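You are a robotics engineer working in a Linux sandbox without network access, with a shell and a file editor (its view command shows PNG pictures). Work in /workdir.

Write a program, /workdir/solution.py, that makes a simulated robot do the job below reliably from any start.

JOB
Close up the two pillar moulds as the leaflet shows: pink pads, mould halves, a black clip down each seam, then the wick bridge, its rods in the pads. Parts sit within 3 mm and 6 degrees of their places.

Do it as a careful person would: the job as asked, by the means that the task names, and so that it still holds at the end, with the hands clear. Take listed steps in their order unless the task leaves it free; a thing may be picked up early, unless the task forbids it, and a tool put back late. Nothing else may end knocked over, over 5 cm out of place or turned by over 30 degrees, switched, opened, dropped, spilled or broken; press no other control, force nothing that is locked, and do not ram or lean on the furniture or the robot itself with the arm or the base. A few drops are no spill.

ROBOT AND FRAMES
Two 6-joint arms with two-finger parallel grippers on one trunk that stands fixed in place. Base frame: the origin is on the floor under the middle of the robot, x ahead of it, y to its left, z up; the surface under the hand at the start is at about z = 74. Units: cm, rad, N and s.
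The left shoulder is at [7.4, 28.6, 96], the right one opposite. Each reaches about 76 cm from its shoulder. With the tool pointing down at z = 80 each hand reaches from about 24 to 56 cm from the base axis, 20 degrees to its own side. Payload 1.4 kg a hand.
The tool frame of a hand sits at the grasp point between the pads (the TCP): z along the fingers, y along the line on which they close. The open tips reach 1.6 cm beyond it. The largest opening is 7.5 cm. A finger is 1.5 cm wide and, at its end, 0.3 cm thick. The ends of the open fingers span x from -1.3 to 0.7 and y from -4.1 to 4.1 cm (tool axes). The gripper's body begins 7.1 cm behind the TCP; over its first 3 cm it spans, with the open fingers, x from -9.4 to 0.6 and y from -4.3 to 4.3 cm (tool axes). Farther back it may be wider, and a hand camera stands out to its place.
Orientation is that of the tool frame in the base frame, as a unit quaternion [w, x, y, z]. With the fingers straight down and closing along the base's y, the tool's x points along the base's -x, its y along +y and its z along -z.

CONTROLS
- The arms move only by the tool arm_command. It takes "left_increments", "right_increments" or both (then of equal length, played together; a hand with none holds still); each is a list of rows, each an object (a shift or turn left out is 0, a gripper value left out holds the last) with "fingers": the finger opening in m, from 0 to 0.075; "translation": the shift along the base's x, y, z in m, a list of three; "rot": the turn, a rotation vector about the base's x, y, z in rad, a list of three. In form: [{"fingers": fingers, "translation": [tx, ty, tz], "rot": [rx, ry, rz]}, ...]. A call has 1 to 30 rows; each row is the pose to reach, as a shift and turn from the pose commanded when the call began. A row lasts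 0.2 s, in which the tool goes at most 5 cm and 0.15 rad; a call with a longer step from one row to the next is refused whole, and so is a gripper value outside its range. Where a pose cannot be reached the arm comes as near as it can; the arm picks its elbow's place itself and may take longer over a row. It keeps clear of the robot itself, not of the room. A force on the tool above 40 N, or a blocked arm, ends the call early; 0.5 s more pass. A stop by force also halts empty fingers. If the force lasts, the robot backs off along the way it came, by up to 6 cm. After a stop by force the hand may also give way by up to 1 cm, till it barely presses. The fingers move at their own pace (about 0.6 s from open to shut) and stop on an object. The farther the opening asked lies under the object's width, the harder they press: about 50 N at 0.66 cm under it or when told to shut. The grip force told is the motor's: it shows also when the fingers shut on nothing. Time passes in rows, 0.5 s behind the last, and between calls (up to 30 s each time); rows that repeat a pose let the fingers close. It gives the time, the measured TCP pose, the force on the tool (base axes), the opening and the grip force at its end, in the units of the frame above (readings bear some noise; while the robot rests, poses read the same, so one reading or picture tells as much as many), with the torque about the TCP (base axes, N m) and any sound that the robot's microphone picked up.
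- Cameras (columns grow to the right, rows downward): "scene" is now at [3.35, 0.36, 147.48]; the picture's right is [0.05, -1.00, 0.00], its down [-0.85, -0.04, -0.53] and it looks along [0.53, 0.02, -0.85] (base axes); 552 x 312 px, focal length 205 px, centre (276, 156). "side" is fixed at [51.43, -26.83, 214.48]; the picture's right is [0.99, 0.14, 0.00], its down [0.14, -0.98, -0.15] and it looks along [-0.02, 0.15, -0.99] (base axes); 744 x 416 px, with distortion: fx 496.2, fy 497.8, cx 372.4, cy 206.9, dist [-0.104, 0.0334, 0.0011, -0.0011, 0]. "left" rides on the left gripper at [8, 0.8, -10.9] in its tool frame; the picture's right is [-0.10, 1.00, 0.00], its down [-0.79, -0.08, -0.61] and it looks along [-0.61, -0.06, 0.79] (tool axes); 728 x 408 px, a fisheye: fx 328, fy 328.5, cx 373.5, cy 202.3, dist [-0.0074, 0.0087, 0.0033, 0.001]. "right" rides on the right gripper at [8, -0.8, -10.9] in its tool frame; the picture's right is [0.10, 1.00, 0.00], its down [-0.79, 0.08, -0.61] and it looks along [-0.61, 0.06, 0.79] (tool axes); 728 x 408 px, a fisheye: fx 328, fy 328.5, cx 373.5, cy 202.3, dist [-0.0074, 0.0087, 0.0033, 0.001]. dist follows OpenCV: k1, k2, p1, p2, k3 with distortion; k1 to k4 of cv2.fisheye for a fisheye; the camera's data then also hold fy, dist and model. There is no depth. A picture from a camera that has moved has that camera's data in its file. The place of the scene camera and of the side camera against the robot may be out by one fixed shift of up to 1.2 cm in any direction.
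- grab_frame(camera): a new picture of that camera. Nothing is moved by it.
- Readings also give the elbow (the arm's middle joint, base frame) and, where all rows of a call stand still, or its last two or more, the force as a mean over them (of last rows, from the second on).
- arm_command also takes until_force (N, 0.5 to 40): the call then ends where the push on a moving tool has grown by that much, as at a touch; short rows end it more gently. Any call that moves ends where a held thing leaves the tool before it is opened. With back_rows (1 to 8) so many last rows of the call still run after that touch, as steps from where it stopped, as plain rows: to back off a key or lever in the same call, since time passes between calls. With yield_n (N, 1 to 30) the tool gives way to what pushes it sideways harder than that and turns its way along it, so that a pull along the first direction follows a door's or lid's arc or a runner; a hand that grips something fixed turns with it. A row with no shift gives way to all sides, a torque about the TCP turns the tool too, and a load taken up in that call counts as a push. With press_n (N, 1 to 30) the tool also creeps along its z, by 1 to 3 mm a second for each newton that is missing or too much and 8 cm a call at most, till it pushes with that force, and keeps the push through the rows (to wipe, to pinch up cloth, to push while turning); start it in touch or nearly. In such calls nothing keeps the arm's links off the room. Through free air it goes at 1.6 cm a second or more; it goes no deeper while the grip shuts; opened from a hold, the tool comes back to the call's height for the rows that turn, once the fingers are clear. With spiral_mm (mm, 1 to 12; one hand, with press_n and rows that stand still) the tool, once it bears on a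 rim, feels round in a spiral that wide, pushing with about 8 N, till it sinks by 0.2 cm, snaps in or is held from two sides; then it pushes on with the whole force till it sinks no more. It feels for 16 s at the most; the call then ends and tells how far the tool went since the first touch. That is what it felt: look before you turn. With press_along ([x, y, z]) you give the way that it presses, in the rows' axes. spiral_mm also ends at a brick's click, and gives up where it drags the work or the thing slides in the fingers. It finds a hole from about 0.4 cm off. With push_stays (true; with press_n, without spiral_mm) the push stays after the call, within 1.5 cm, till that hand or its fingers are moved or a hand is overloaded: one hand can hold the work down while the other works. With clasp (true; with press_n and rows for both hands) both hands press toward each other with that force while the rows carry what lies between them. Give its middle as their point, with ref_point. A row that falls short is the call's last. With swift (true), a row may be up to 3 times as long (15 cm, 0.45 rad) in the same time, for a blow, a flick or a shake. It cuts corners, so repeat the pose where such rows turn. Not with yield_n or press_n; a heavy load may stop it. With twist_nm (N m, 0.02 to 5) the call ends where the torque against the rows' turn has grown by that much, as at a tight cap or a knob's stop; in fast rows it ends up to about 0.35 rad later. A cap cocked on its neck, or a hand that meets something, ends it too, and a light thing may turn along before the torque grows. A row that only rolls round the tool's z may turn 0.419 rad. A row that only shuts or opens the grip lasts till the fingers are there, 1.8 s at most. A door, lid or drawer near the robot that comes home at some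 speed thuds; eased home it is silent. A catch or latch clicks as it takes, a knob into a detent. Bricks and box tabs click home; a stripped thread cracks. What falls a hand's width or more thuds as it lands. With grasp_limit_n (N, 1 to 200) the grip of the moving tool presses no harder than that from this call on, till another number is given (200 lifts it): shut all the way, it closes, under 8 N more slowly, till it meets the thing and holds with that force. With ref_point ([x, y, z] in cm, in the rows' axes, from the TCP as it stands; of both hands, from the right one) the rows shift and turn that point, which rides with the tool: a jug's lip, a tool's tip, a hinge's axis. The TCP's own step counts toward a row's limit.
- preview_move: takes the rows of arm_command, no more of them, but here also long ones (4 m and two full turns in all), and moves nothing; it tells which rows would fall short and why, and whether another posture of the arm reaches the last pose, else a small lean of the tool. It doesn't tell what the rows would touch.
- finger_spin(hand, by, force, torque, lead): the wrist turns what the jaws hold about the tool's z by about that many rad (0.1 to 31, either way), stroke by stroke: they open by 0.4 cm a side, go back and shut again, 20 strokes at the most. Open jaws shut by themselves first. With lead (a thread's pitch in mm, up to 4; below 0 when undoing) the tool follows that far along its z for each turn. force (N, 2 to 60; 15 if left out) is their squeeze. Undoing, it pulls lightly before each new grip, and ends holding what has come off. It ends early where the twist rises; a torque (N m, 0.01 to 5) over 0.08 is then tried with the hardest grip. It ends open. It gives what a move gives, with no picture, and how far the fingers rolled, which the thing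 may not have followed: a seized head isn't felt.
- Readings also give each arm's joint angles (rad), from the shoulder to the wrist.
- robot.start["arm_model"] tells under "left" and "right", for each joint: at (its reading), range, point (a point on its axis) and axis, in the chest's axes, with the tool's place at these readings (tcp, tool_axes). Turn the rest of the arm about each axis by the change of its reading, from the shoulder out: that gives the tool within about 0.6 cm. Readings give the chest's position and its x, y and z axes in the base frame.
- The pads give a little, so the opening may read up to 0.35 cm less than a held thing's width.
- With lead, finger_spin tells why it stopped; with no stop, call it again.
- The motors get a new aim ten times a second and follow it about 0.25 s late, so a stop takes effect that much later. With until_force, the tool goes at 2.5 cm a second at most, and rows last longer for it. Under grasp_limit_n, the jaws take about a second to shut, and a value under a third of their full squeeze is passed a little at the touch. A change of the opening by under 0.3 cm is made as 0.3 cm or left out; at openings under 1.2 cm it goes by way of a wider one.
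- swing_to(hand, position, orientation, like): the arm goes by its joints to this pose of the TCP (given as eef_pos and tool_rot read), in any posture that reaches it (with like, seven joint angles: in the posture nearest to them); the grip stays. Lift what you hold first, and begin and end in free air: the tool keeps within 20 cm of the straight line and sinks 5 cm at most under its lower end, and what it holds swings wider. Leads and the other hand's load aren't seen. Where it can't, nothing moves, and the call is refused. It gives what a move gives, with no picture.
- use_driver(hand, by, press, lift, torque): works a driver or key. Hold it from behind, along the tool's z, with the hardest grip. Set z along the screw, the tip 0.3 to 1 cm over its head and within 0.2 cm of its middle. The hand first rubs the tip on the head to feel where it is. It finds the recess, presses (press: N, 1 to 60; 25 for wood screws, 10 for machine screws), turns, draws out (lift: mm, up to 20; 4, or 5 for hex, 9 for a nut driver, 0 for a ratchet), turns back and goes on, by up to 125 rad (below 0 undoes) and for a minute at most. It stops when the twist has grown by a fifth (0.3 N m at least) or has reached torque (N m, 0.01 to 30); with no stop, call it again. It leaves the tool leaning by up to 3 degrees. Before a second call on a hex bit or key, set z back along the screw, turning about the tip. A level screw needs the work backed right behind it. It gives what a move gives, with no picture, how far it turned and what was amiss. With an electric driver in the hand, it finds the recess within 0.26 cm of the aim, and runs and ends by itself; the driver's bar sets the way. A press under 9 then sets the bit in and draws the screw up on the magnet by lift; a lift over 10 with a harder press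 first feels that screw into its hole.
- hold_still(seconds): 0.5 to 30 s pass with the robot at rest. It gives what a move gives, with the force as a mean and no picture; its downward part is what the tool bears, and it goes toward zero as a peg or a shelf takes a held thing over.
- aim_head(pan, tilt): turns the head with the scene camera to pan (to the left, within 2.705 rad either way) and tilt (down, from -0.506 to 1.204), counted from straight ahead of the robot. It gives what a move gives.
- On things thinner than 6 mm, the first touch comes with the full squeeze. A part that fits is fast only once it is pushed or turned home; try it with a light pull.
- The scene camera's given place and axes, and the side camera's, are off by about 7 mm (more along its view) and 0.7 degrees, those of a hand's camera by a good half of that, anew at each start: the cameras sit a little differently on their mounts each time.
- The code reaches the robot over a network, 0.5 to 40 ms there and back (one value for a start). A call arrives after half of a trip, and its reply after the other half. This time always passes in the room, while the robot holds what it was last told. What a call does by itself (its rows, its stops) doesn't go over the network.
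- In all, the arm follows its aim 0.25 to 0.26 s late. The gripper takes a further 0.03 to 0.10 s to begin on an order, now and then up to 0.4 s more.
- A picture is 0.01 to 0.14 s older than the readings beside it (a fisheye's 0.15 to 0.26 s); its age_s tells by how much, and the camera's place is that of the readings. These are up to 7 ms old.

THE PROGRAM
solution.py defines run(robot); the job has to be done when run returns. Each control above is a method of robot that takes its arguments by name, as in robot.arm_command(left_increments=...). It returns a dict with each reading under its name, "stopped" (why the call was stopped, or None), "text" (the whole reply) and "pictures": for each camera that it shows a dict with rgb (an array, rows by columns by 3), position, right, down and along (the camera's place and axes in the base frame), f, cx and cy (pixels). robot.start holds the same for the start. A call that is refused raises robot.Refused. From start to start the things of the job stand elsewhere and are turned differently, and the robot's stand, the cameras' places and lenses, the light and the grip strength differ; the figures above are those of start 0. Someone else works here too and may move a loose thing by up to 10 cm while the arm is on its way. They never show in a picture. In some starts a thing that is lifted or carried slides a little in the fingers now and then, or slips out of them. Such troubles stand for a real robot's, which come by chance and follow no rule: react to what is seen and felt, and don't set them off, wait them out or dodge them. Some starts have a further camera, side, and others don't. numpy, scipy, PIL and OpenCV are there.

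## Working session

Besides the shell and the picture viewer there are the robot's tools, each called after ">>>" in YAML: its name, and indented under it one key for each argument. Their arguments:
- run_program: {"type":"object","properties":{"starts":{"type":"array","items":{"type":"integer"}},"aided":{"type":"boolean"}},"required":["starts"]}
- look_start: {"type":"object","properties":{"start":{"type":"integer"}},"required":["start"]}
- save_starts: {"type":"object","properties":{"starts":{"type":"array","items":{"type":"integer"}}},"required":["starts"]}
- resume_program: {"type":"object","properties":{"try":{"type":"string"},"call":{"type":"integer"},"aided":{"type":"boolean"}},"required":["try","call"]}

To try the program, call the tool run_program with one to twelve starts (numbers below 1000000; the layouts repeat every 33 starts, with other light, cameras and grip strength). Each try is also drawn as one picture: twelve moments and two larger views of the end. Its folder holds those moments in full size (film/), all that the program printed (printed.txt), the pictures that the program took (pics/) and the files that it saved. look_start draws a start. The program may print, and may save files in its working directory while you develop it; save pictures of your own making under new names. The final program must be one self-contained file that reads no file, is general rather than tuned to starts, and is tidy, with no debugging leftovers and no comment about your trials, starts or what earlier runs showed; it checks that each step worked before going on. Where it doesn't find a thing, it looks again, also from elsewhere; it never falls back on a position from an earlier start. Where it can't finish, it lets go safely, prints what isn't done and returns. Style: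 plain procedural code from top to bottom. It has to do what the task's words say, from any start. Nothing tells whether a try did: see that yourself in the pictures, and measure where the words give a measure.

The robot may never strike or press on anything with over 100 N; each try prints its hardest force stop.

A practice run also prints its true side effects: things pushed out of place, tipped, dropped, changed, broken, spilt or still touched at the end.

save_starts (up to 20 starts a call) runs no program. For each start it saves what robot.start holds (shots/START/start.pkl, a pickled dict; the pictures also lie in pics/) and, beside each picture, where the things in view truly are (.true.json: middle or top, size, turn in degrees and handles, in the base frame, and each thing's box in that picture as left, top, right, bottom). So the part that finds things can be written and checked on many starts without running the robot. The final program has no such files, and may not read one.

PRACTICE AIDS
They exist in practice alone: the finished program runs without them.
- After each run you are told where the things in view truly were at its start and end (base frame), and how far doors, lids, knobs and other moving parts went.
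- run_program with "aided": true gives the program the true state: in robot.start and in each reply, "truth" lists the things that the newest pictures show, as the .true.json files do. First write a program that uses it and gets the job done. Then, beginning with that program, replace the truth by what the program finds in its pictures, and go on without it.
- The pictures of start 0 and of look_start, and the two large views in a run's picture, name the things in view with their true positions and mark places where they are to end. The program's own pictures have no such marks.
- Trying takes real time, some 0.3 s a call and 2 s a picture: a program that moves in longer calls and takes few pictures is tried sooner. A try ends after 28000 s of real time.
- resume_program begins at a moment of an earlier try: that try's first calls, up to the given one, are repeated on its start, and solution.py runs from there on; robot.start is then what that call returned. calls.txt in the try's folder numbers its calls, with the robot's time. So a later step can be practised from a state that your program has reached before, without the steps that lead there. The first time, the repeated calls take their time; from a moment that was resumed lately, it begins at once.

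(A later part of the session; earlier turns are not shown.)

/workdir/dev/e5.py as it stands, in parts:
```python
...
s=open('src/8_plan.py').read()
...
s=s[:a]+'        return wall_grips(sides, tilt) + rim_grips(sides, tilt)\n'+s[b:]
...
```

>>> run_program:
  starts: [11,20,3,7,10,13,17,19,24,27,31,34]
  aided: true

```text
start 11: the program ran to its end; ended at 11199 s after 3585 calls; force stops 0; side effects: cast square cream was pushed out of place; picture: runs/018_start11/film.png
truly, at the start (base frame, cm): pillar mould base middle [37.3, -3.3, 75.2], turned -82.0 degrees; six-sided floor pad middle [24.2, 19.4, 75.2], turned 22.0 degrees; six-sided mould half middle [21.2, 0.4, 78.5], turned 35.0 degrees; six-sided mould half middle [37.1, 19.5, 78.5], turned -167.0 degrees; square floor pad middle [44.0, -23.6, 75.2], turned 139.0 degrees; square mould half middle [23.9, -22.7, 78.5], turned 70.0 degrees; square mould half middle [46.8, -43.6, 78.5], turned -163.0 degrees; seam clip middle [18.0, -29.0, 76.2], turned -83.0 degrees; seam clip middle [26.8, -34.3, 76.2], turned 156.0 degrees; seam clip middle [32.5, -24.2, 76.2], turned -35.0 degrees; seam clip middle [52.9, -29.1, 76.2], turned -69.0 degrees; wick bridge middle [43.5, 38.0, 79.7], turned -32.0 degrees; leaflet middle [64.9, 2.1, 87.3], turned -84.0 degrees; yellow square pillar middle [69.0, -34.0, 77.6], turned -39.0 degrees; rod block middle [43.4, 37.9, 76.0], turned -32.0 degrees
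truly, at the end (base frame, cm): pillar mould base middle [37.3, -3.3, 75.2], turned -82.0 degrees; six-sided floor pad middle [36.3, 3.4, 76.2], turned -142.0 degrees; six-sided mould half middle [37.6, 3.6, 80.1], turned -82.0 degrees; six-sided mould half middle [35.1, 3.2, 80.1], turned 98.0 degrees; square floor pad middle [38.2, -10.1, 76.2], turned 98.0 degrees; square mould half middle [39.8, -9.9, 80.1], turned -82.0 degrees; square mould half middle [36.6, -10.4, 80.1], turned 98.0 degrees; seam clip middle [18.0, -29.0, 76.2], turned -83.0 degrees; seam clip middle [35.6, 8.1, 82.8], turned 97.0 degrees; seam clip middle [37.0, -1.3, 82.8], turned -82.0 degrees; seam clip middle [37.6, -5.4, 82.8], turned 98.0 degrees; wick bridge middle [43.5, 38.0, 79.7], turned -32.0 degrees; rod block middle [43.4, 37.9, 76.0], turned -32.0 degrees
six-sided pad: FORCED drop of pad6
six-sided pad: the part slipped out of the fingers
square pad: FORCED drop of pad4
square pad: the part slipped out of the fingers
square mould's outer clip: no clip is to be seen
square mould's outer clip: no clip is to be seen
square mould's outer clip: no grip reaches it
square mould's outer clip: no clip is to be seen
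square mould's outer clip: no clip is to be seen
square mould's outer clip: something has been moved
square mould's outer clip: no clip is to be seen
square mould's outer clip: no clip is to be seen
square mould's outer clip: no clip is to be seen
square mould's outer clip: no clip is to be seen
square mould's outer clip: no clip is to be seen
square mould's outer clip: no clip is to be seen
square mould's outer clip: no clip is to be seen
square mould's outer clip: no clip is to be seen
square mould's outer clip: something has been moved
square mould's outer clip: no clip is to be seen
square mould's outer clip: no clip is to be seen
square mould's outer clip: no clip is to be seen
square mould's outer clip: no clip is to be seen
square mould's outer clip: no grip reaches it
Not done: square mould's outer clip, wick bridge

start 20: the program ran to its end; ended at 1015 s after 349 calls; force stops 0; side effects: none; picture: runs/018_start20/film.png
truly, at the start (base frame, cm): pillar mould base middle [40.8, -9.3, 75.2], turned -93.0 degrees; six-sided floor pad middle [26.1, -19.9, 75.2], turned -136.0 degrees; six-sided mould half middle [53.5, -2.3, 78.5], turned -120.0 degrees; six-sided mould half middle [52.1, 15.1, 78.5], turned 6.0 degrees; square floor pad middle [55.0, -46.9, 75.2], turned 118.0 degrees; square mould half middle [32.8, -34.3, 78.5], turned -115.0 degrees; square mould half middle [51.1, -20.4, 78.5], turned 93.0 degrees; seam clip middle [24.8, -43.6, 76.2], turned -33.0 degrees; seam clip middle [26.4, -32.2, 76.2], turned -23.0 degrees; seam clip middle [41.2, -33.8, 76.2], turned -163.0 degrees; seam clip middle [22.9, -48.9, 76.2], turned 61.0 degrees; wick bridge middle [46.4, 27.5, 79.7], turned 12.0 degrees; rod block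 middle [46.4, 27.4, 76.0], turned 12.0 degrees
truly, at the end (base frame, cm): pillar mould base middle [40.8, -9.3, 75.2], turned -93.0 degrees; six-sided floor pad middle [41.0, -2.5, 76.2], turned 27.0 degrees; six-sided mould half middle [42.4, -2.6, 80.1], turned -93.0 degrees; six-sided mould half middle [52.1, 15.1, 78.5], turned 6.0 degrees; square floor pad middle [40.5, -16.1, 76.2], turned 178.0 degrees; square mould half middle [32.8, -34.3, 78.5], turned -115.0 degrees; square mould half middle [57.1, -17.3, 75.6], turned 101.0 degrees; seam clip middle [24.8, -43.6, 76.2], turned -33.0 degrees; seam clip middle [26.4, -32.2, 76.2], turned -23.0 degrees; seam clip middle [41.2, -33.8, 76.2], turned -163.0 degrees; seam clip middle [22.9, -48.9, 76.2], turned 61.0 degrees; wick bridge middle [46.4, 27.5, 79.7], turned 12.0 degrees; rod block middle [46.4, 27.4, 76.0], turned 12.0 degrees
square pad: FORCED drop of pad4
square pad: the part slipped out of the fingers
rear square half: FORCED drop of half4
rear square half: the part slipped out of the fingers
rear square half: no grip reaches it
rear square half: no grip reaches it
rear square half: no grip reaches it
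rear square half: no grip reaches it
rear square half: no grip reaches it
rear square half: no grip reaches it
rear square half: no grip reaches it
rear square half: no grip reaches it
rear square half: no grip reaches it
rear square half: no grip reaches it
rear square half: no grip reaches it
rear square half: no grip reaches it
rear square half: no grip reaches it
rear square half: no grip reaches it
rear square half: no grip reaches it
rear square half: no grip reaches it
rear square half: no grip reaches it
Not done: rear square half, front six-sided half, front square half, six-sided mould's inner clip, square mould's inner clip, six-sided mould's outer clip, square mould's outer clip, wick bridge

start 3: the program ran to its end; ended at 1046 s after 562 calls; force stops 0; side effects: none; picture: runs/018_start3/film.png
truly, at the start (base frame, cm): pillar mould base middle [46.4, -20.1, 75.2], turned 88.0 degrees; six-sided floor pad middle [38.9, 11.4, 75.2], turned -44.0 degrees; six-sided mould half middle [46.8, 11.4, 78.5], turned -92.0 degrees; six-sided mould half middle [50.6, 31.8, 78.5], turned -163.0 degrees; square floor pad middle [28.7, -24.1, 75.2], turned -49.0 degrees; square mould half middle [63.7, -53.9, 78.5], turned 105.0 degrees; square mould half middle [61.8, -41.0, 78.5], turned -154.0 degrees; seam clip middle [36.7, -12.9, 76.2], turned 108.0 degrees; seam clip middle [47.8, -39.5, 76.2], turned 143.0 degrees; seam clip middle [37.3, -42.0, 76.2], turned 75.0 degrees; seam clip middle [38.8, -49.7, 76.2], turned -104.0 degrees; wick bridge middle [46.3, 24.5, 79.7], turned 0.0 degrees; rod block middle [46.3, 24.4, 76.0], turned 0.0 degrees
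truly, at the end (base frame, cm): pillar mould base middle [46.4, -20.1, 75.2], turned 88.0 degrees; six-sided floor pad middle [46.1, -26.9, 76.2], turned 148.0 degrees; six-sided mould half middle [44.8, -26.9, 80.1], turned 88.0 degrees; six-sided mould half middle [47.3, -27.0, 80.1], turned -92.0 degrees; square floor pad middle [46.7, -13.4, 76.2], turned -2.0 degrees; square mould half middle [48.3, -13.4, 80.1], turned -92.0 degrees; square mould half middle [45.0, -13.3, 80.1], turned 88.0 degrees; seam clip middle [46.2, -22.2, 82.8], turned 88.0 degrees; seam clip middle [46.4, -18.2, 82.8], turned -93.0 degrees; seam clip middle [46.8, -8.6, 82.8], turned 87.0 degrees; seam clip middle [45.8, -31.8, 82.8], turned -93.0 degrees; wick bridge middle [46.3, -20.2, 81.2], turned -92.0 degrees; rod block middle [46.2, 24.5, 76.0], turned 0.0 degrees
six-sided pad: FORCED drop of pad6
six-sided pad: the part slipped out of the fingers
six-sided pad: something has been moved
six-sided mould's inner clip: FORCED drop of clip
six-sided mould's inner clip: the part slipped out of the fingers
six-sided mould's inner clip: something has been moved
wick bridge: FORCED drop of bridge
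wick bridge: the part slipped out of the fingers
Both moulds are closed up.

start 7: the program ran to its end; ended at 737 s after 231 calls; force stops 0; side effects: none; picture: runs/018_start7/film.png
truly, at the start (base frame, cm): pillar mould base middle [49.6, -10.0, 75.2], turned -178.0 degrees; six-sided floor pad middle [59.4, 20.8, 75.2], turned -143.0 degrees; six-sided mould half middle [59.3, 5.5, 78.5], turned -76.0 degrees; six-sided mould half middle [47.8, 3.2, 78.5], turned -67.0 degrees; square floor pad middle [72.8, -14.2, 75.2], turned 46.0 degrees; square mould half middle [40.3, -51.5, 78.5], turned 149.0 degrees; square mould half middle [57.0, -23.7, 78.5], turned 63.0 degrees; seam clip middle [58.5, -42.4, 76.2], turned -176.0 degrees; seam clip middle [46.8, -21.5, 76.2], turned -128.0 degrees; seam clip middle [52.8, -39.6, 76.2], turned -120.0 degrees; seam clip middle [56.5, -34.4, 76.2], turned -99.0 degrees; wick bridge middle [62.1, 36.3, 79.7], turned -5.0 degrees
truly, at the end (base frame, cm): pillar mould base middle [49.6, -10.0, 75.2], turned -178.0 degrees; six-sided floor pad middle [69.6, -12.6, 76.2], turned -168.0 degrees; six-sided mould half middle [59.3, 5.5, 78.5], turned -76.0 degrees; six-sided mould half middle [47.8, 3.2, 78.5], turned -67.0 degrees; square floor pad middle [74.2, -14.3, 75.2], turned 34.0 degrees; square mould half middle [40.3, -51.5, 78.5], turned 149.0 degrees; square mould half middle [40.4, -34.9, 78.5], turned -162.0 degrees; seam clip middle [58.5, -42.4, 76.2], turned -176.0 degrees; seam clip middle [46.8, -21.5, 76.2], turned -128.0 degrees; seam clip middle [52.8, -39.6, 76.2], turned -120.0 degrees; seam clip middle [56.5, -34.4, 76.2], turned -99.0 degrees; wick bridge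 middle [62.1, 36.3, 79.7], turned -5.0 degrees
six-sided pad: stopped in row 13 (right hand): the held thing left the tool; the commanded pose is now the measured one
six-sided pad: the part slipped out of the fingers
six-sided pad: no grip reaches it
six-sided pad: no grip reaches it
six-sided pad: no grip reaches it
six-sided pad: no grip reaches it
six-sided pad: something has been moved
six-sided pad: something has been moved
six-sided pad: no grip reaches it
six-sided pad: something has been moved
six-sided pad: no grip reaches it
six-sided pad: the part is not to be seen between the fingers
six-sided pad: no grip reaches it
Not done: six-sided pad, square pad, rear six-sided half, rear square half, front six-sided half, front square half, six-sided mould's inner clip, square mould's inner clip, six-sided mould's outer clip, square mould's outer clip, wick bridge

start 10: the program ran to its end; ended at 1359 s after 684 calls; force stops 3, the hardest at 40 N; side effects: none; picture: runs/018_start10/film.png
truly, at the start (base frame, cm): pillar mould base middle [50.8, 8.6, 75.2], turned -75.0 degrees; six-sided floor pad middle [23.9, 41.4, 75.2], turned -141.0 degrees; six-sided mould half middle [31.5, 19.1, 78.5], turned 172.0 degrees; six-sided mould half middle [48.0, 30.8, 78.5], turned -7.0 degrees; square floor pad middle [29.1, 3.0, 75.2], turned -147.0 degrees; square mould half middle [36.6, -12.3, 78.5], turned 167.0 degrees; square mould half middle [54.9, -18.6, 78.5], turned 128.0 degrees; seam clip middle [41.9, -33.4, 76.2], turned 80.0 degrees; seam clip middle [28.7, -10.2, 76.2], turned 150.0 degrees; seam clip middle [63.1, -24.5, 76.2], turned 35.0 degrees; seam clip middle [27.0, -19.3, 76.2], turned -165.0 degrees; wick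 bridge middle [41.4, 41.1, 79.7], turned -24.0 degrees; rod block middle [41.3, 41.0, 76.0], turned -24.0 degrees; yellow square pillar middle [74.0, -24.0, 77.6], turned -39.0 degrees; leaflet middle [75.6, 6.1, 87.3], turned -87.0 degrees
truly, at the end (base frame, cm): pillar mould base middle [50.8, 8.6, 75.2], turned -75.0 degrees; six-sided floor pad middle [49.0, 15.1, 76.2], turned -135.0 degrees; six-sided mould half middle [47.8, 14.8, 80.1], turned 105.0 degrees; six-sided mould half middle [50.2, 15.4, 80.1], turned -75.0 degrees; square floor pad middle [52.5, 2.0, 76.2], turned 15.0 degrees; square mould half middle [51.0, 1.5, 80.1], turned 105.0 degrees; square mould half middle [54.1, 2.4, 80.1], turned -75.0 degrees; seam clip middle [53.8, -2.7, 82.8], turned -75.0 degrees; seam clip middle [50.2, 10.5, 82.8], turned -75.0 degrees; seam clip middle [51.4, 6.5, 82.8], turned 105.0 degrees; seam clip middle [47.9, 19.8, 82.8], turned 104.0 degrees; wick bridge middle [50.7, 8.6, 81.2], turned 105.0 degrees; rod block middle [41.3, 41.0, 76.0], turned -24.0 degrees
square pad: FORCED drop of pad4
square pad: the part slipped out of the fingers
square pad: something has been moved
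six-sided mould's inner clip: FORCED drop of clip
six-sided mould's inner clip: the part slipped out of the fingers
six-sided mould's inner clip: something has been moved
wick bridge: FORCED drop of bridge
wick bridge: the part slipped out of the fingers
wick bridge: stopped in row 4 (left hand): the force on the tool passed its limit at 40 N (the readings are from after the stop); the commanded pose is now the measured one
wick bridge: the hand meets something
wick bridge: stopped in row 16 (left hand): the force on the tool passed its limit at 40 N (the readings are from after the stop); the commanded pose is now the measured one
wick bridge: stopped in row 5 (left hand): the force on the tool passed its limit at 40 N (the readings are from after the stop); the commanded pose is now the measured one
Both moulds are closed up.

start 13: the program ran to its end; ended at 1015 s after 598 calls; force stops 0; side effects: none; picture: runs/018_start13/film.png
truly, at the start (base frame, cm): pillar mould base middle [42.6, -4.6, 75.2], turned 35.0 degrees; six-sided floor pad middle [43.1, 12.7, 75.2], turned 107.0 degrees; six-sided mould half middle [53.3, 15.7, 78.5], turned -162.0 degrees; six-sided mould half middle [53.0, 30.8, 78.5], turned 42.0 degrees; square floor pad middle [41.6, -36.0, 75.2], turned 85.0 degrees; square mould half middle [40.5, -23.7, 78.5], turned -176.0 degrees; square mould half middle [63.6, -35.1, 78.5], turned 48.0 degrees; seam clip middle [29.9, -28.6, 76.2], turned 166.0 degrees; seam clip middle [29.2, -56.7, 76.2], turned -178.0 degrees; seam clip middle [52.5, -25.9, 76.2], turned -154.0 degrees; seam clip middle [47.4, -42.0, 76.2], turned -59.0 degrees; wick bridge middle [34.3, 29.7, 79.7], turned 20.0 degrees; rod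 block middle [34.3, 29.6, 76.0], turned 20.0 degrees
truly, at the end (base frame, cm): pillar mould base middle [42.6, -4.6, 75.2], turned 35.0 degrees; six-sided floor pad middle [37.0, -8.6, 76.2], turned 95.0 degrees; six-sided mould half middle [36.3, -7.5, 80.1], turned 35.0 degrees; six-sided mould half middle [37.7, -9.6, 80.1], turned -145.0 degrees; square floor pad middle [48.1, -0.8, 76.2], turned -145.0 degrees; square mould half middle [47.2, 0.6, 80.1], turned 35.0 degrees; square mould half middle [49.1, -2.1, 80.1], turned -145.0 degrees; seam clip middle [44.2, -3.6, 82.8], turned -145.0 degrees; seam clip middle [52.1, 2.1, 82.8], turned 36.0 degrees; seam clip middle [41.0, -5.8, 82.8], turned 35.0 degrees; seam clip middle [33.1, -11.3, 82.8], turned -145.0 degrees; wick bridge middle [42.6, -4.6, 81.2], turned -145.0 degrees; rod block middle [34.3, 29.6, 76.0], turned 20.0 degrees
rear square half: FORCED drop of half4
rear square half: the part slipped out of the fingers
wick bridge: FORCED drop of bridge
wick bridge: the part slipped out of the fingers
Both moulds are closed up.

start 17: the program ran to its end; ended at 1234 s after 540 calls; force stops 0; side effects: none; picture: runs/018_start17/film.png
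truly, at the start (base frame, cm): pillar mould base middle [44.9, -4.1, 75.2], turned 1.0 degrees; six-sided floor pad middle [53.4, 15.7, 75.2], turned -11.0 degrees; six-sided mould half middle [65.8, 8.4, 78.5], turned -70.0 degrees; six-sided mould half middle [53.4, 24.3, 78.5], turned 162.0 degrees; square floor pad middle [67.0, -19.9, 75.2], turned 157.0 degrees; square mould half middle [47.5, -27.3, 78.5], turned 110.0 degrees; square mould half middle [36.4, -38.3, 78.5], turned 143.0 degrees; seam clip middle [53.2, -25.8, 76.2], turned 89.0 degrees; seam clip middle [63.2, -28.8, 76.2], turned -25.0 degrees; seam clip middle [48.1, -13.5, 76.2], turned -69.0 degrees; seam clip middle [32.7, -27.8, 76.2], turned 85.0 degrees; wick bridge middle [51.7, 44.9, 79.7], turned 28.0 degrees
truly, at the end (base frame, cm): pillar mould base middle [44.9, -4.1, 75.2], turned 1.0 degrees; six-sided floor pad middle [38.2, -4.2, 76.2], turned -179.0 degrees; six-sided mould half middle [38.1, -3.0, 80.1], turned 1.0 degrees; six-sided mould half middle [38.2, -5.5, 80.1], turned -179.0 degrees; square floor pad middle [51.8, -4.1, 76.2], turned -179.0 degrees; square mould half middle [51.7, -2.4, 80.1], turned 1.0 degrees; square mould half middle [51.8, -5.7, 80.1], turned -179.0 degrees; seam clip middle [53.2, -25.8, 76.2], turned 89.0 degrees; seam clip middle [63.2, -28.8, 76.2], turned -25.0 degrees; seam clip middle [35.4, -19.1, 76.2], turned 30.0 degrees; seam clip middle [32.7, -27.8, 76.2], turned 85.0 degrees; wick bridge middle [51.7, 44.9, 79.7], turned 28.0 degrees; rod block middle [51.7, 44.8, 76.0], turned 28.0 degrees
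six-sided pad: FORCED drop of pad6
six-sided pad: the part slipped out of the fingers
six-sided pad: no grip reaches it
six-sided pad: the hand meets something
six-sided pad: something has been moved
six-sided mould's inner clip: FORCED drop of clip
six-sided mould's inner clip: the part slipped out of the fingers
six-sided mould's inner clip: no grip reaches it
six-sided mould's inner clip: no grip reaches it
six-sided mould's inner clip: no grip reaches it
six-sided mould's inner clip: no grip reaches it
six-sided mould's inner clip: no grip reaches it
Not done: six-sided mould's inner clip, square mould's inner clip, six-sided mould's outer clip, square mould's outer clip, wick bridge

start 19: the program ran to its end; ended at 1473 s after 744 calls; force stops 0; side effects: none; picture: runs/018_start19/film.png
truly, at the start (base frame, cm): pillar mould base middle [52.0, 5.1, 75.2], turned -98.0 degrees; six-sided floor pad middle [38.0, 20.4, 75.2], turned -10.0 degrees; six-sided mould half middle [42.8, 32.4, 78.5], turned 87.0 degrees; six-sided mould half middle [52.9, 27.0, 78.5], turned 142.0 degrees; square floor pad middle [34.4, 3.9, 75.2], turned -121.0 degrees; square mould half middle [52.9, -37.7, 78.5], turned 123.0 degrees; square mould half middle [45.1, -14.2, 78.5], turned -173.0 degrees; seam clip middle [53.0, -20.3, 76.2], turned 127.0 degrees; seam clip middle [43.3, -24.8, 76.2], turned 140.0 degrees; seam clip middle [38.2, -24.2, 76.2], turned -18.0 degrees; seam clip middle [64.3, -19.6, 76.2], turned -159.0 degrees; wick bridge middle [54.3, 44.5, 79.7], turned 2.0 degrees; rod block middle [54.3, 44.4, 76.0], turned 2.0 degrees
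truly, at the end (base frame, cm): pillar mould base middle [52.0, 5.1, 75.2], turned -98.0 degrees; six-sided mould half middle [54.2, 11.6, 80.1], turned -98.0 degrees; six-sided mould half middle [51.8, 12.0, 80.1], turned 82.0 degrees; square floor pad middle [51.0, -1.6, 76.2], turned 172.0 degrees; square mould half middle [49.4, -1.4, 80.1], turned 82.0 degrees; square mould half middle [52.6, -1.9, 80.1], turned -98.0 degrees; seam clip middle [52.3, 7.1, 82.8], turned -98.0 degrees; seam clip middle [53.7, 16.5, 82.8], turned 82.0 degrees; seam clip middle [50.4, -6.4, 82.8], turned -99.0 degrees; seam clip middle [51.7, 3.1, 82.8], turned 82.0 degrees; wick bridge middle [51.5, -38.5, 74.8], turned 79.0 degrees; rod block middle [53.9, 45.8, 76.0], turned -7.0 degrees
square pad: FORCED drop of pad4
square pad: the part slipped out of the fingers
rear six-sided half: FORCED drop of half6
rear six-sided half: the part slipped out of the fingers
rear six-sided half: the hand meets something
wick bridge: FORCED drop of bridge
wick bridge: the part slipped out of the fingers
wick bridge: the fingers missed the part
wick bridge: the part is not to be seen between the fingers
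wick bridge: stopped in row 4 (right hand): the held thing left the tool; the commanded pose is now the measured one
wick bridge: the part slipped out of the fingers
wick bridge: the hand meets something
wick bridge: the hand meets something
wick bridge: the hand meets something
wick bridge: the hand meets something
Not done: wick bridge

start 24: the program ran to its end; ended at 795 s after 432 calls; force stops 0; side effects: none; picture: runs/018_start24/film.png
truly, at the start (base frame, cm): pillar mould base middle [39.0, 9.3, 75.2], turned -37.0 degrees; six-sided floor pad middle [60.4, 1.6, 75.2], turned 121.0 degrees; six-sided mould half middle [62.7, 26.7, 78.5], turned 86.0 degrees; six-sided mould half middle [33.4, 25.2, 78.5], turned -5.0 degrees; square floor pad middle [43.5, -45.0, 75.2], turned -143.0 degrees; square mould half middle [46.0, -20.0, 78.5], turned -2.0 degrees; square mould half middle [46.5, -29.5, 78.5], turned -40.0 degrees; seam clip middle [51.6, -6.9, 76.2], turned -17.0 degrees; seam clip middle [32.1, -11.7, 76.2], turned -70.0 degrees; seam clip middle [42.7, -15.6, 76.2], turned 89.0 degrees; seam clip middle [53.5, -17.9, 76.2], turned 111.0 degrees; wick bridge middle [36.5, 41.9, 79.7], turned 12.0 degrees; rod block middle [36.5, 41.8, 76.0], turned 12.0 degrees
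truly, at the end (base frame, cm): pillar mould base middle [39.0, 9.3, 75.2], turned -37.0 degrees; six-sided floor pad middle [33.6, 13.3, 76.2], turned 143.0 degrees; six-sided mould half middle [32.8, 12.3, 80.1], turned 143.0 degrees; six-sided mould half middle [34.3, 14.3, 80.1], turned -37.0 degrees; square floor pad middle [44.5, 5.2, 76.2], turned 53.0 degrees; square mould half middle [45.5, 6.5, 80.1], turned -36.0 degrees; square mould half middle [43.5, 3.9, 80.1], turned 143.0 degrees; seam clip middle [40.6, 8.0, 82.8], turned 145.0 degrees; seam clip middle [37.4, 10.4, 82.8], turned -37.0 degrees; seam clip middle [29.8, 16.1, 82.8], turned 143.0 degrees; seam clip middle [48.4, 2.3, 82.8], turned -36.0 degrees; wick bridge middle [39.1, 9.2, 81.2], turned -36.0 degrees; rod block middle [36.5, 41.8, 76.0], turned 12.0 degrees
six-sided mould's inner clip: FORCED drop of clip
six-sided mould's inner clip: the part slipped out of the fingers
wick bridge: FORCED drop of bridge
wick bridge: the part slipped out of the fingers
Both moulds are closed up.

start 27: the program ran to its end; ended at 948 s after 268 calls; force stops 0; side effects: none; picture: runs/018_start27/film.png
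truly, at the start (base frame, cm): pillar mould base middle [51.4, 4.5, 75.2], turned -144.0 degrees; six-sided floor pad middle [39.1, 48.8, 75.2], turned 26.0 degrees; six-sided mould half middle [52.2, 20.4, 78.5], turned 178.0 degrees; six-sided mould half middle [62.7, 30.4, 78.5], turned -39.0 degrees; square floor pad middle [31.5, -4.1, 75.2], turned 47.0 degrees; square mould half middle [51.0, -43.3, 78.5], turned 144.0 degrees; square mould half middle [32.8, -15.9, 78.5], turned -94.0 degrees; seam clip middle [37.9, -33.0, 76.2], turned -145.0 degrees; seam clip middle [47.8, -18.1, 76.2], turned -105.0 degrees; seam clip middle [31.8, -27.4, 76.2], turned -135.0 degrees; seam clip middle [57.6, -25.7, 76.2], turned 53.0 degrees; wick bridge middle [38.3, 31.6, 79.7], turned -24.0 degrees; rod block middle [38.2, 31.5, 76.0], turned -24.0 degrees
truly, at the end (base frame, cm): pillar mould base middle [51.4, 4.5, 75.2], turned -144.0 degrees; six-sided floor pad middle [56.8, 8.5, 76.2], turned 96.0 degrees; six-sided mould half middle [52.2, 20.4, 78.5], turned 178.0 degrees; six-sided mould half middle [62.7, 30.4, 78.5], turned -39.0 degrees; square floor pad middle [31.5, -4.1, 75.2], turned 47.0 degrees; square mould half middle [51.0, -43.3, 78.5], turned 144.0 degrees; square mould half middle [32.8, -15.9, 78.5], turned -94.0 degrees; seam clip middle [37.9, -33.0, 76.2], turned -145.0 degrees; seam clip middle [47.8, -18.1, 76.2], turned -105.0 degrees; seam clip middle [31.8, -27.4, 76.2], turned -135.0 degrees; seam clip middle [57.6, -25.7, 76.2], turned 53.0 degrees; wick bridge middle [38.3, 31.6, 79.7], turned -24.0 degrees; rod block middle [38.2, 31.5, 76.0], turned -24.0 degrees
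six-sided pad: FORCED drop of pad6
six-sided pad: the part slipped out of the fingers
six-sided pad: no grip reaches it
six-sided pad: the fingers missed the part
six-sided pad: the hand meets something
six-sided pad: the hand meets something
six-sided pad: the hand meets something
six-sided pad: the hand meets something
six-sided pad: the hand meets something
six-sided pad: the hand meets something
six-sided pad: stopped in row 3 (left hand): the held thing left the tool; the commanded pose is now the measured one
six-sided pad: something has been moved
six-sided pad: no grip reaches it
six-sided pad: no grip reaches it
six-sided pad: no grip reaches it
six-sided pad: no grip reaches it
six-sided pad: no grip reaches it
six-sided pad: no grip reaches it
six-sided pad: something has been moved
Not done: six-sided pad, square pad, rear six-sided half, rear square half, front six-sided half, front square half, six-sided mould's inner clip, square mould's inner clip, six-sided mould's outer clip, square mould's outer clip, wick bridge

start 31: the program ran to its end; ended at 3033 s after 1421 calls; force stops 0; side effects: none; picture: runs/018_start31/film.png
truly, at the start (base frame, cm): pillar mould base middle [48.7, -0.9, 75.2], turned 16.0 degrees; six-sided floor pad middle [37.1, 13.7, 75.2], turned 82.0 degrees; six-sided mould half middle [48.0, 17.5, 78.5], turned 83.0 degrees; six-sided mould half middle [61.2, 17.3, 78.5], turned -69.0 degrees; square floor pad middle [59.1, -34.9, 75.2], turned -175.0 degrees; square mould half middle [49.1, -41.3, 78.5], turned 11.0 degrees; square mould half middle [59.4, -19.0, 78.5], turned 102.0 degrees; seam clip middle [39.5, -22.9, 76.2], turned 18.0 degrees; seam clip middle [36.6, -55.7, 76.2],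 turned -3.0 degrees; seam clip middle [46.3, -13.2, 76.2], turned 36.0 degrees; seam clip middle [48.5, -53.4, 76.2], turned -8.0 degrees; wick bridge middle [52.3, 29.5, 79.7], turned -19.0 degrees; rod block middle [52.2, 29.4, 76.0], turned -19.0 degrees
truly, at the end (base frame, cm): pillar mould base middle [48.7, -0.9, 75.2], turned 16.0 degrees; six-sided floor pad middle [42.2, -2.8, 76.2], turned -162.0 degrees; six-sided mould half middle [41.8, -1.6, 80.1], turned -163.0 degrees; six-sided mould half middle [42.5, -3.9, 80.1], turned -163.0 degrees; square floor pad middle [55.2, 1.0, 76.2], turned -73.0 degrees; square mould half middle [55.7, -0.5, 80.1], turned -164.0 degrees; square mould half middle [54.8, 2.6, 80.1], turned 16.0 degrees; seam clip middle [50.7, -0.3, 82.8], turned -164.0 degrees; seam clip middle [59.9, 2.4, 82.8], turned 16.0 degrees; seam clip middle [46.8, -1.3, 82.8], turned 17.0 degrees; seam clip middle [37.6, -4.2, 82.8], turned -163.0 degrees; wick bridge middle [6.0, 21.3, 9.7], turned 133.0 degrees; rod block middle [52.2, 29.4, 76.0], turned -19.0 degrees
square pad: FORCED drop of pad4
square pad: the part slipped out of the fingers
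rear six-sided half: FORCED drop of half6
rear six-sided half: the part slipped out of the fingers
wick bridge: FORCED drop of bridge
wick bridge: the part slipped out of the fingers
wick bridge: no bridge is to be seen
wick bridge: no bridge is to be seen
wick bridge: no bridge is to be seen
wick bridge: no bridge is to be seen
wick bridge: no bridge is to be seen
wick bridge: no bridge is to be seen
wick bridge: no bridge is to be seen
wick bridge: no bridge is to be seen
wick bridge: no bridge is to be seen
wick bridge: no bridge is to be seen
wick bridge: no bridge is to be seen
wick bridge: no bridge is to be seen
wick bridge: no bridge is to be seen
wick bridge: no bridge is to be seen
wick bridge: no bridge is to be seen
wick bridge: no bridge is to be seen
wick bridge: no bridge is to be seen
Not done: wick bridge

start 34: the program ran to its end; ended at 1236 s after 563 calls; force stops 0; side effects: none; picture: runs/018_start34/film.png
truly, at the start (base frame, cm): pillar mould base middle [54.4, -20.5, 75.2], turned -135.0 degrees; six-sided floor pad middle [72.2, -5.3, 75.2], turned 3.0 degrees; six-sided mould half middle [56.7, 0.7, 78.5], turned 95.0 degrees; six-sided mould half middle [76.5, -14.1, 78.5], turned -110.0 degrees; square floor pad middle [34.0, -35.5, 75.2], turned 150.0 degrees; square mould half middle [62.5, -34.4, 78.5], turned -113.0 degrees; square mould half middle [45.2, -12.2, 78.5], turned 5.0 degrees; seam clip middle [29.0, -55.5, 76.2], turned -39.0 degrees; seam clip middle [36.7, -29.5, 76.2], turned 37.0 degrees; seam clip middle [51.8, -55.9, 76.2], turned 33.0 degrees; seam clip middle [43.1, -35.0, 76.2], turned 17.0 degrees; wick bridge middle [75.2, 11.9, 79.7], turned -37.0 degrees
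truly, at the end (base frame, cm): pillar mould base middle [54.4, -20.5, 75.2], turned -135.0 degrees; six-sided floor pad middle [59.3, -15.7, 76.2], turned 45.0 degrees; six-sided mould half middle [60.2, -16.6, 80.1], turned -135.0 degrees; six-sided mould half middle [58.4, -14.8, 80.1], turned 45.0 degrees; square floor pad middle [49.7, -25.4, 76.2], turned 45.0 degrees; square mould half middle [48.5, -24.2, 80.1], turned 45.0 degrees; square mould half middle [50.8, -26.5, 80.1], turned -135.0 degrees; seam clip middle [29.0, -55.5, 76.2], turned -39.0 degrees; seam clip middle [36.7, -29.5, 76.2], turned 37.0 degrees; seam clip middle [51.8, -55.9, 76.2], turned 33.0 degrees; seam clip middle [39.7, -16.8, 76.2], turned -90.0 degrees; wick bridge middle [75.2, 11.9, 79.7], turned -37.0 degrees
square pad: FORCED drop of pad4
square pad: the part slipped out of the fingers
six-sided mould's inner clip: FORCED drop of clip
six-sided mould's inner clip: the part slipped out of the fingers
six-sided mould's inner clip: something has been moved
six-sided mould's inner clip: no grip reaches it
six-sided mould's inner clip: no grip reaches it
six-sided mould's inner clip: no grip reaches it
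six-sided mould's inner clip: something has been moved
Not done: six-sided mould's inner clip, square mould's inner clip, six-sided mould's outer clip, square mould's outer clip, wick bridge
```

```bash
cd /workdir/dev; export OMP_NUM_THREADS=1; cat > ev2.sh <<'E'
awk -v a=${2:-0} -v b=${3:-9999} '{n=substr($1,2)+0; if(n>=a&&n<=b)print}' /workdir/runs/${1/:/_start}/trace.txt | awk '!(/cover/&&s[$1]++)' | grep "SETBACK\|plan .* \(loose\|stored\)\|cover\|forget\|unseated\|set aside\|seated\|${4:-zzzz}" | sed 's/  */ /g; s/np.float64//g; s/ t[0-9]*\]/]/; s/ loose//; s/SETBACK/!!/; s/ direct [^ ]*//; s/ seat [^ ]*//;s/unread /u/' | uniq | cut -c1-110
E
bash ev2.sh 018:17 270; echo; bash ev2.sh 018:34 300
```

```text
[280 p108] seated half6 [ 0.2 0.1 0.1 0.1 -0.4 -0.4] 22 0.96
[280 p108] plan half4 right tilt 20 extra 0.0 cost 0.5 pick 0.0 None
[316 p122] seated half4 [-0.3 -0.1 0.1 0. -0.5 -0. ] 38 0.94
[316 p122] plan clip right tilt 4 extra 0.0 cost 1.07 pick 0.0 None
[326 p126] !! FORCED drop of clip 
[326 p126] !! the part slipped out of the fingers 
[338 p131] cover uclip 0.963 56 0.94 [ 58.4 -18.8 75. ] [-0.98 0.19 0.01]
[342 p132] plan uclip right tilt -44 extra 0.0 cost 4.19 pick 0.0 [ 44. -32.]
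[364 p140] plan uclip right tilt 0 extra 0.0 cost 2.47 pick 0.0 [ 35. -38.]
[384 p148] plan clip left tilt -28 extra 0.0 cost inf pick 0.0 None
[384 p148] !! no grip reaches it 
[399 p153] cover uclip 0.938 57 0.98 [ 38. -20. 76.2] [-0.02 -0. 1. ]
[401 p154] plan uclip right tilt 0 extra 0.0 cost 2.43 pick 0.0 [ 47. -20.]
[423 p162] plan uclip right tilt 0 extra 0.0 cost 2.41 pick 0.0 [ 47. -20.]
[448 p171] plan clip left tilt -28 extra 0.0 cost inf pick 0.0 None
[448 p171] !! no grip reaches it 
[462 p176] cover uclip 0.918 58 0.93 [ 47.1 -19.8 76.2] [-0.03 -0. 1. ]
[464 p177] plan uclip right tilt 0 extra 0.0 cost 2.37 pick 0.0 [ 41. -23.]
[485 p185] plan clip left tilt -28 extra 0.0 cost inf pick 0.0 None
[485 p185] !! no grip reaches it 
[498 p190] cover uclip 0.924 38 0.88 [ 41.2 -23.1 76.2] [-0.03 -0.01 1. ]
[500 p191] plan clip left tilt -28 extra 0.0 cost inf pick 0.0 None
[500 p191] !! no grip reaches it 
[515 p196] cover uclip 0.925 56 0.99 [ 41.1 -23.2 76.2] [-0.02 -0.03 1. ]
[517 p197] plan uclip right tilt 0 extra 0.0 cost 2.45 pick 0.0 [ 35. -20.]
[538 p205] plan clip left tilt -28 extra 0.0 cost inf pick 0.0 None
[538 p205] !! no grip reaches it 

[300 p122] seated half4 [-0.3 0.3 0.7 0.2 -0.2 0.1] 43 0.95
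[300 p122] plan clip right tilt 0 extra 0.0 cost 3.33 pick 0.0 [ 56. -41.]
[312 p127] !! FORCED drop of clip 
[312 p127] !! the part slipped out of the fingers 
[324 p132] cover uclip 0.925 56 0.96 [ 51. -46.6 75.1] [-0.53 -0.85 0.01]
[326 p133] plan uclip right tilt 60 extra 0.0 cost 5.51 pick 0.0 [ 44. -41.]
[350 p141] plan uclip right tilt 60 extra 0.0 cost 5.39 pick 0.0 [ 38. -20.]
[376 p149] plan uclip right tilt 60 extra 0.0 cost 5.48 pick 0.0 [ 38. -20.]
[402 p158] plan uclip right tilt 0 extra 0.0 cost 3.08 pick 0.0 [ 38. -20.]
[407 p159] !! something has been moved 
[407 p159] plan clip left tilt -28 extra 0.0 cost inf pick 0.0 None
[407 p159] !! no grip reaches it 
[420 p164] cover uclip 0.326 56 0.2 [ 25.1 -19.8 87.4] [-0.07 -1. 0.04]
[430 p168] cover uclip 0.367 0 0.03 [ 61.6 -11.2 75.8] [-0.95 0.09 0.29]
[442 p172] cover uclip 0.33 44 0.08 [39.1 -2.7 75. ] [-0.72 -0.7 0. ]
[454 p176] cover uclip 0.914 36 0.96 [ 37.9 -20. 76.2] [-0. 0. 1.]
[456 p177] plan uclip right tilt 0 extra 0.0 cost 3.03 pick 0.0 [ 44. -14.]
[482 p186] plan clip left tilt -28 extra 0.0 cost inf pick 0.0 None
[482 p186] !! no grip reaches it 
[498 p191] cover uclip 0.9 36 0.92 [ 47. -10.9 76.2] [-0. -0. 1.]
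[500 p192] plan uclip right tilt 0 extra 0.0 cost 3.24 pick 0.0 [ 41. -17.]
[520 p200] plan uclip right tilt 0 extra 0.0 cost 3.11 pick 0.0 [ 41. -17.]
[542 p208] plan clip left tilt -28 extra 0.0 cost inf pick 0.0 None
[542 p208] !! no grip reaches it 
[554 p213] cover uclip 0.916 58 0.93 [ 40.8 -16.9 76.3] [-0.01 0.02 1. ]
[556 p214] plan uclip right tilt 0 extra 0.0 cost 3.04 pick 0.0 [ 47. -11.]
[561 p215] !! something has been moved 
```

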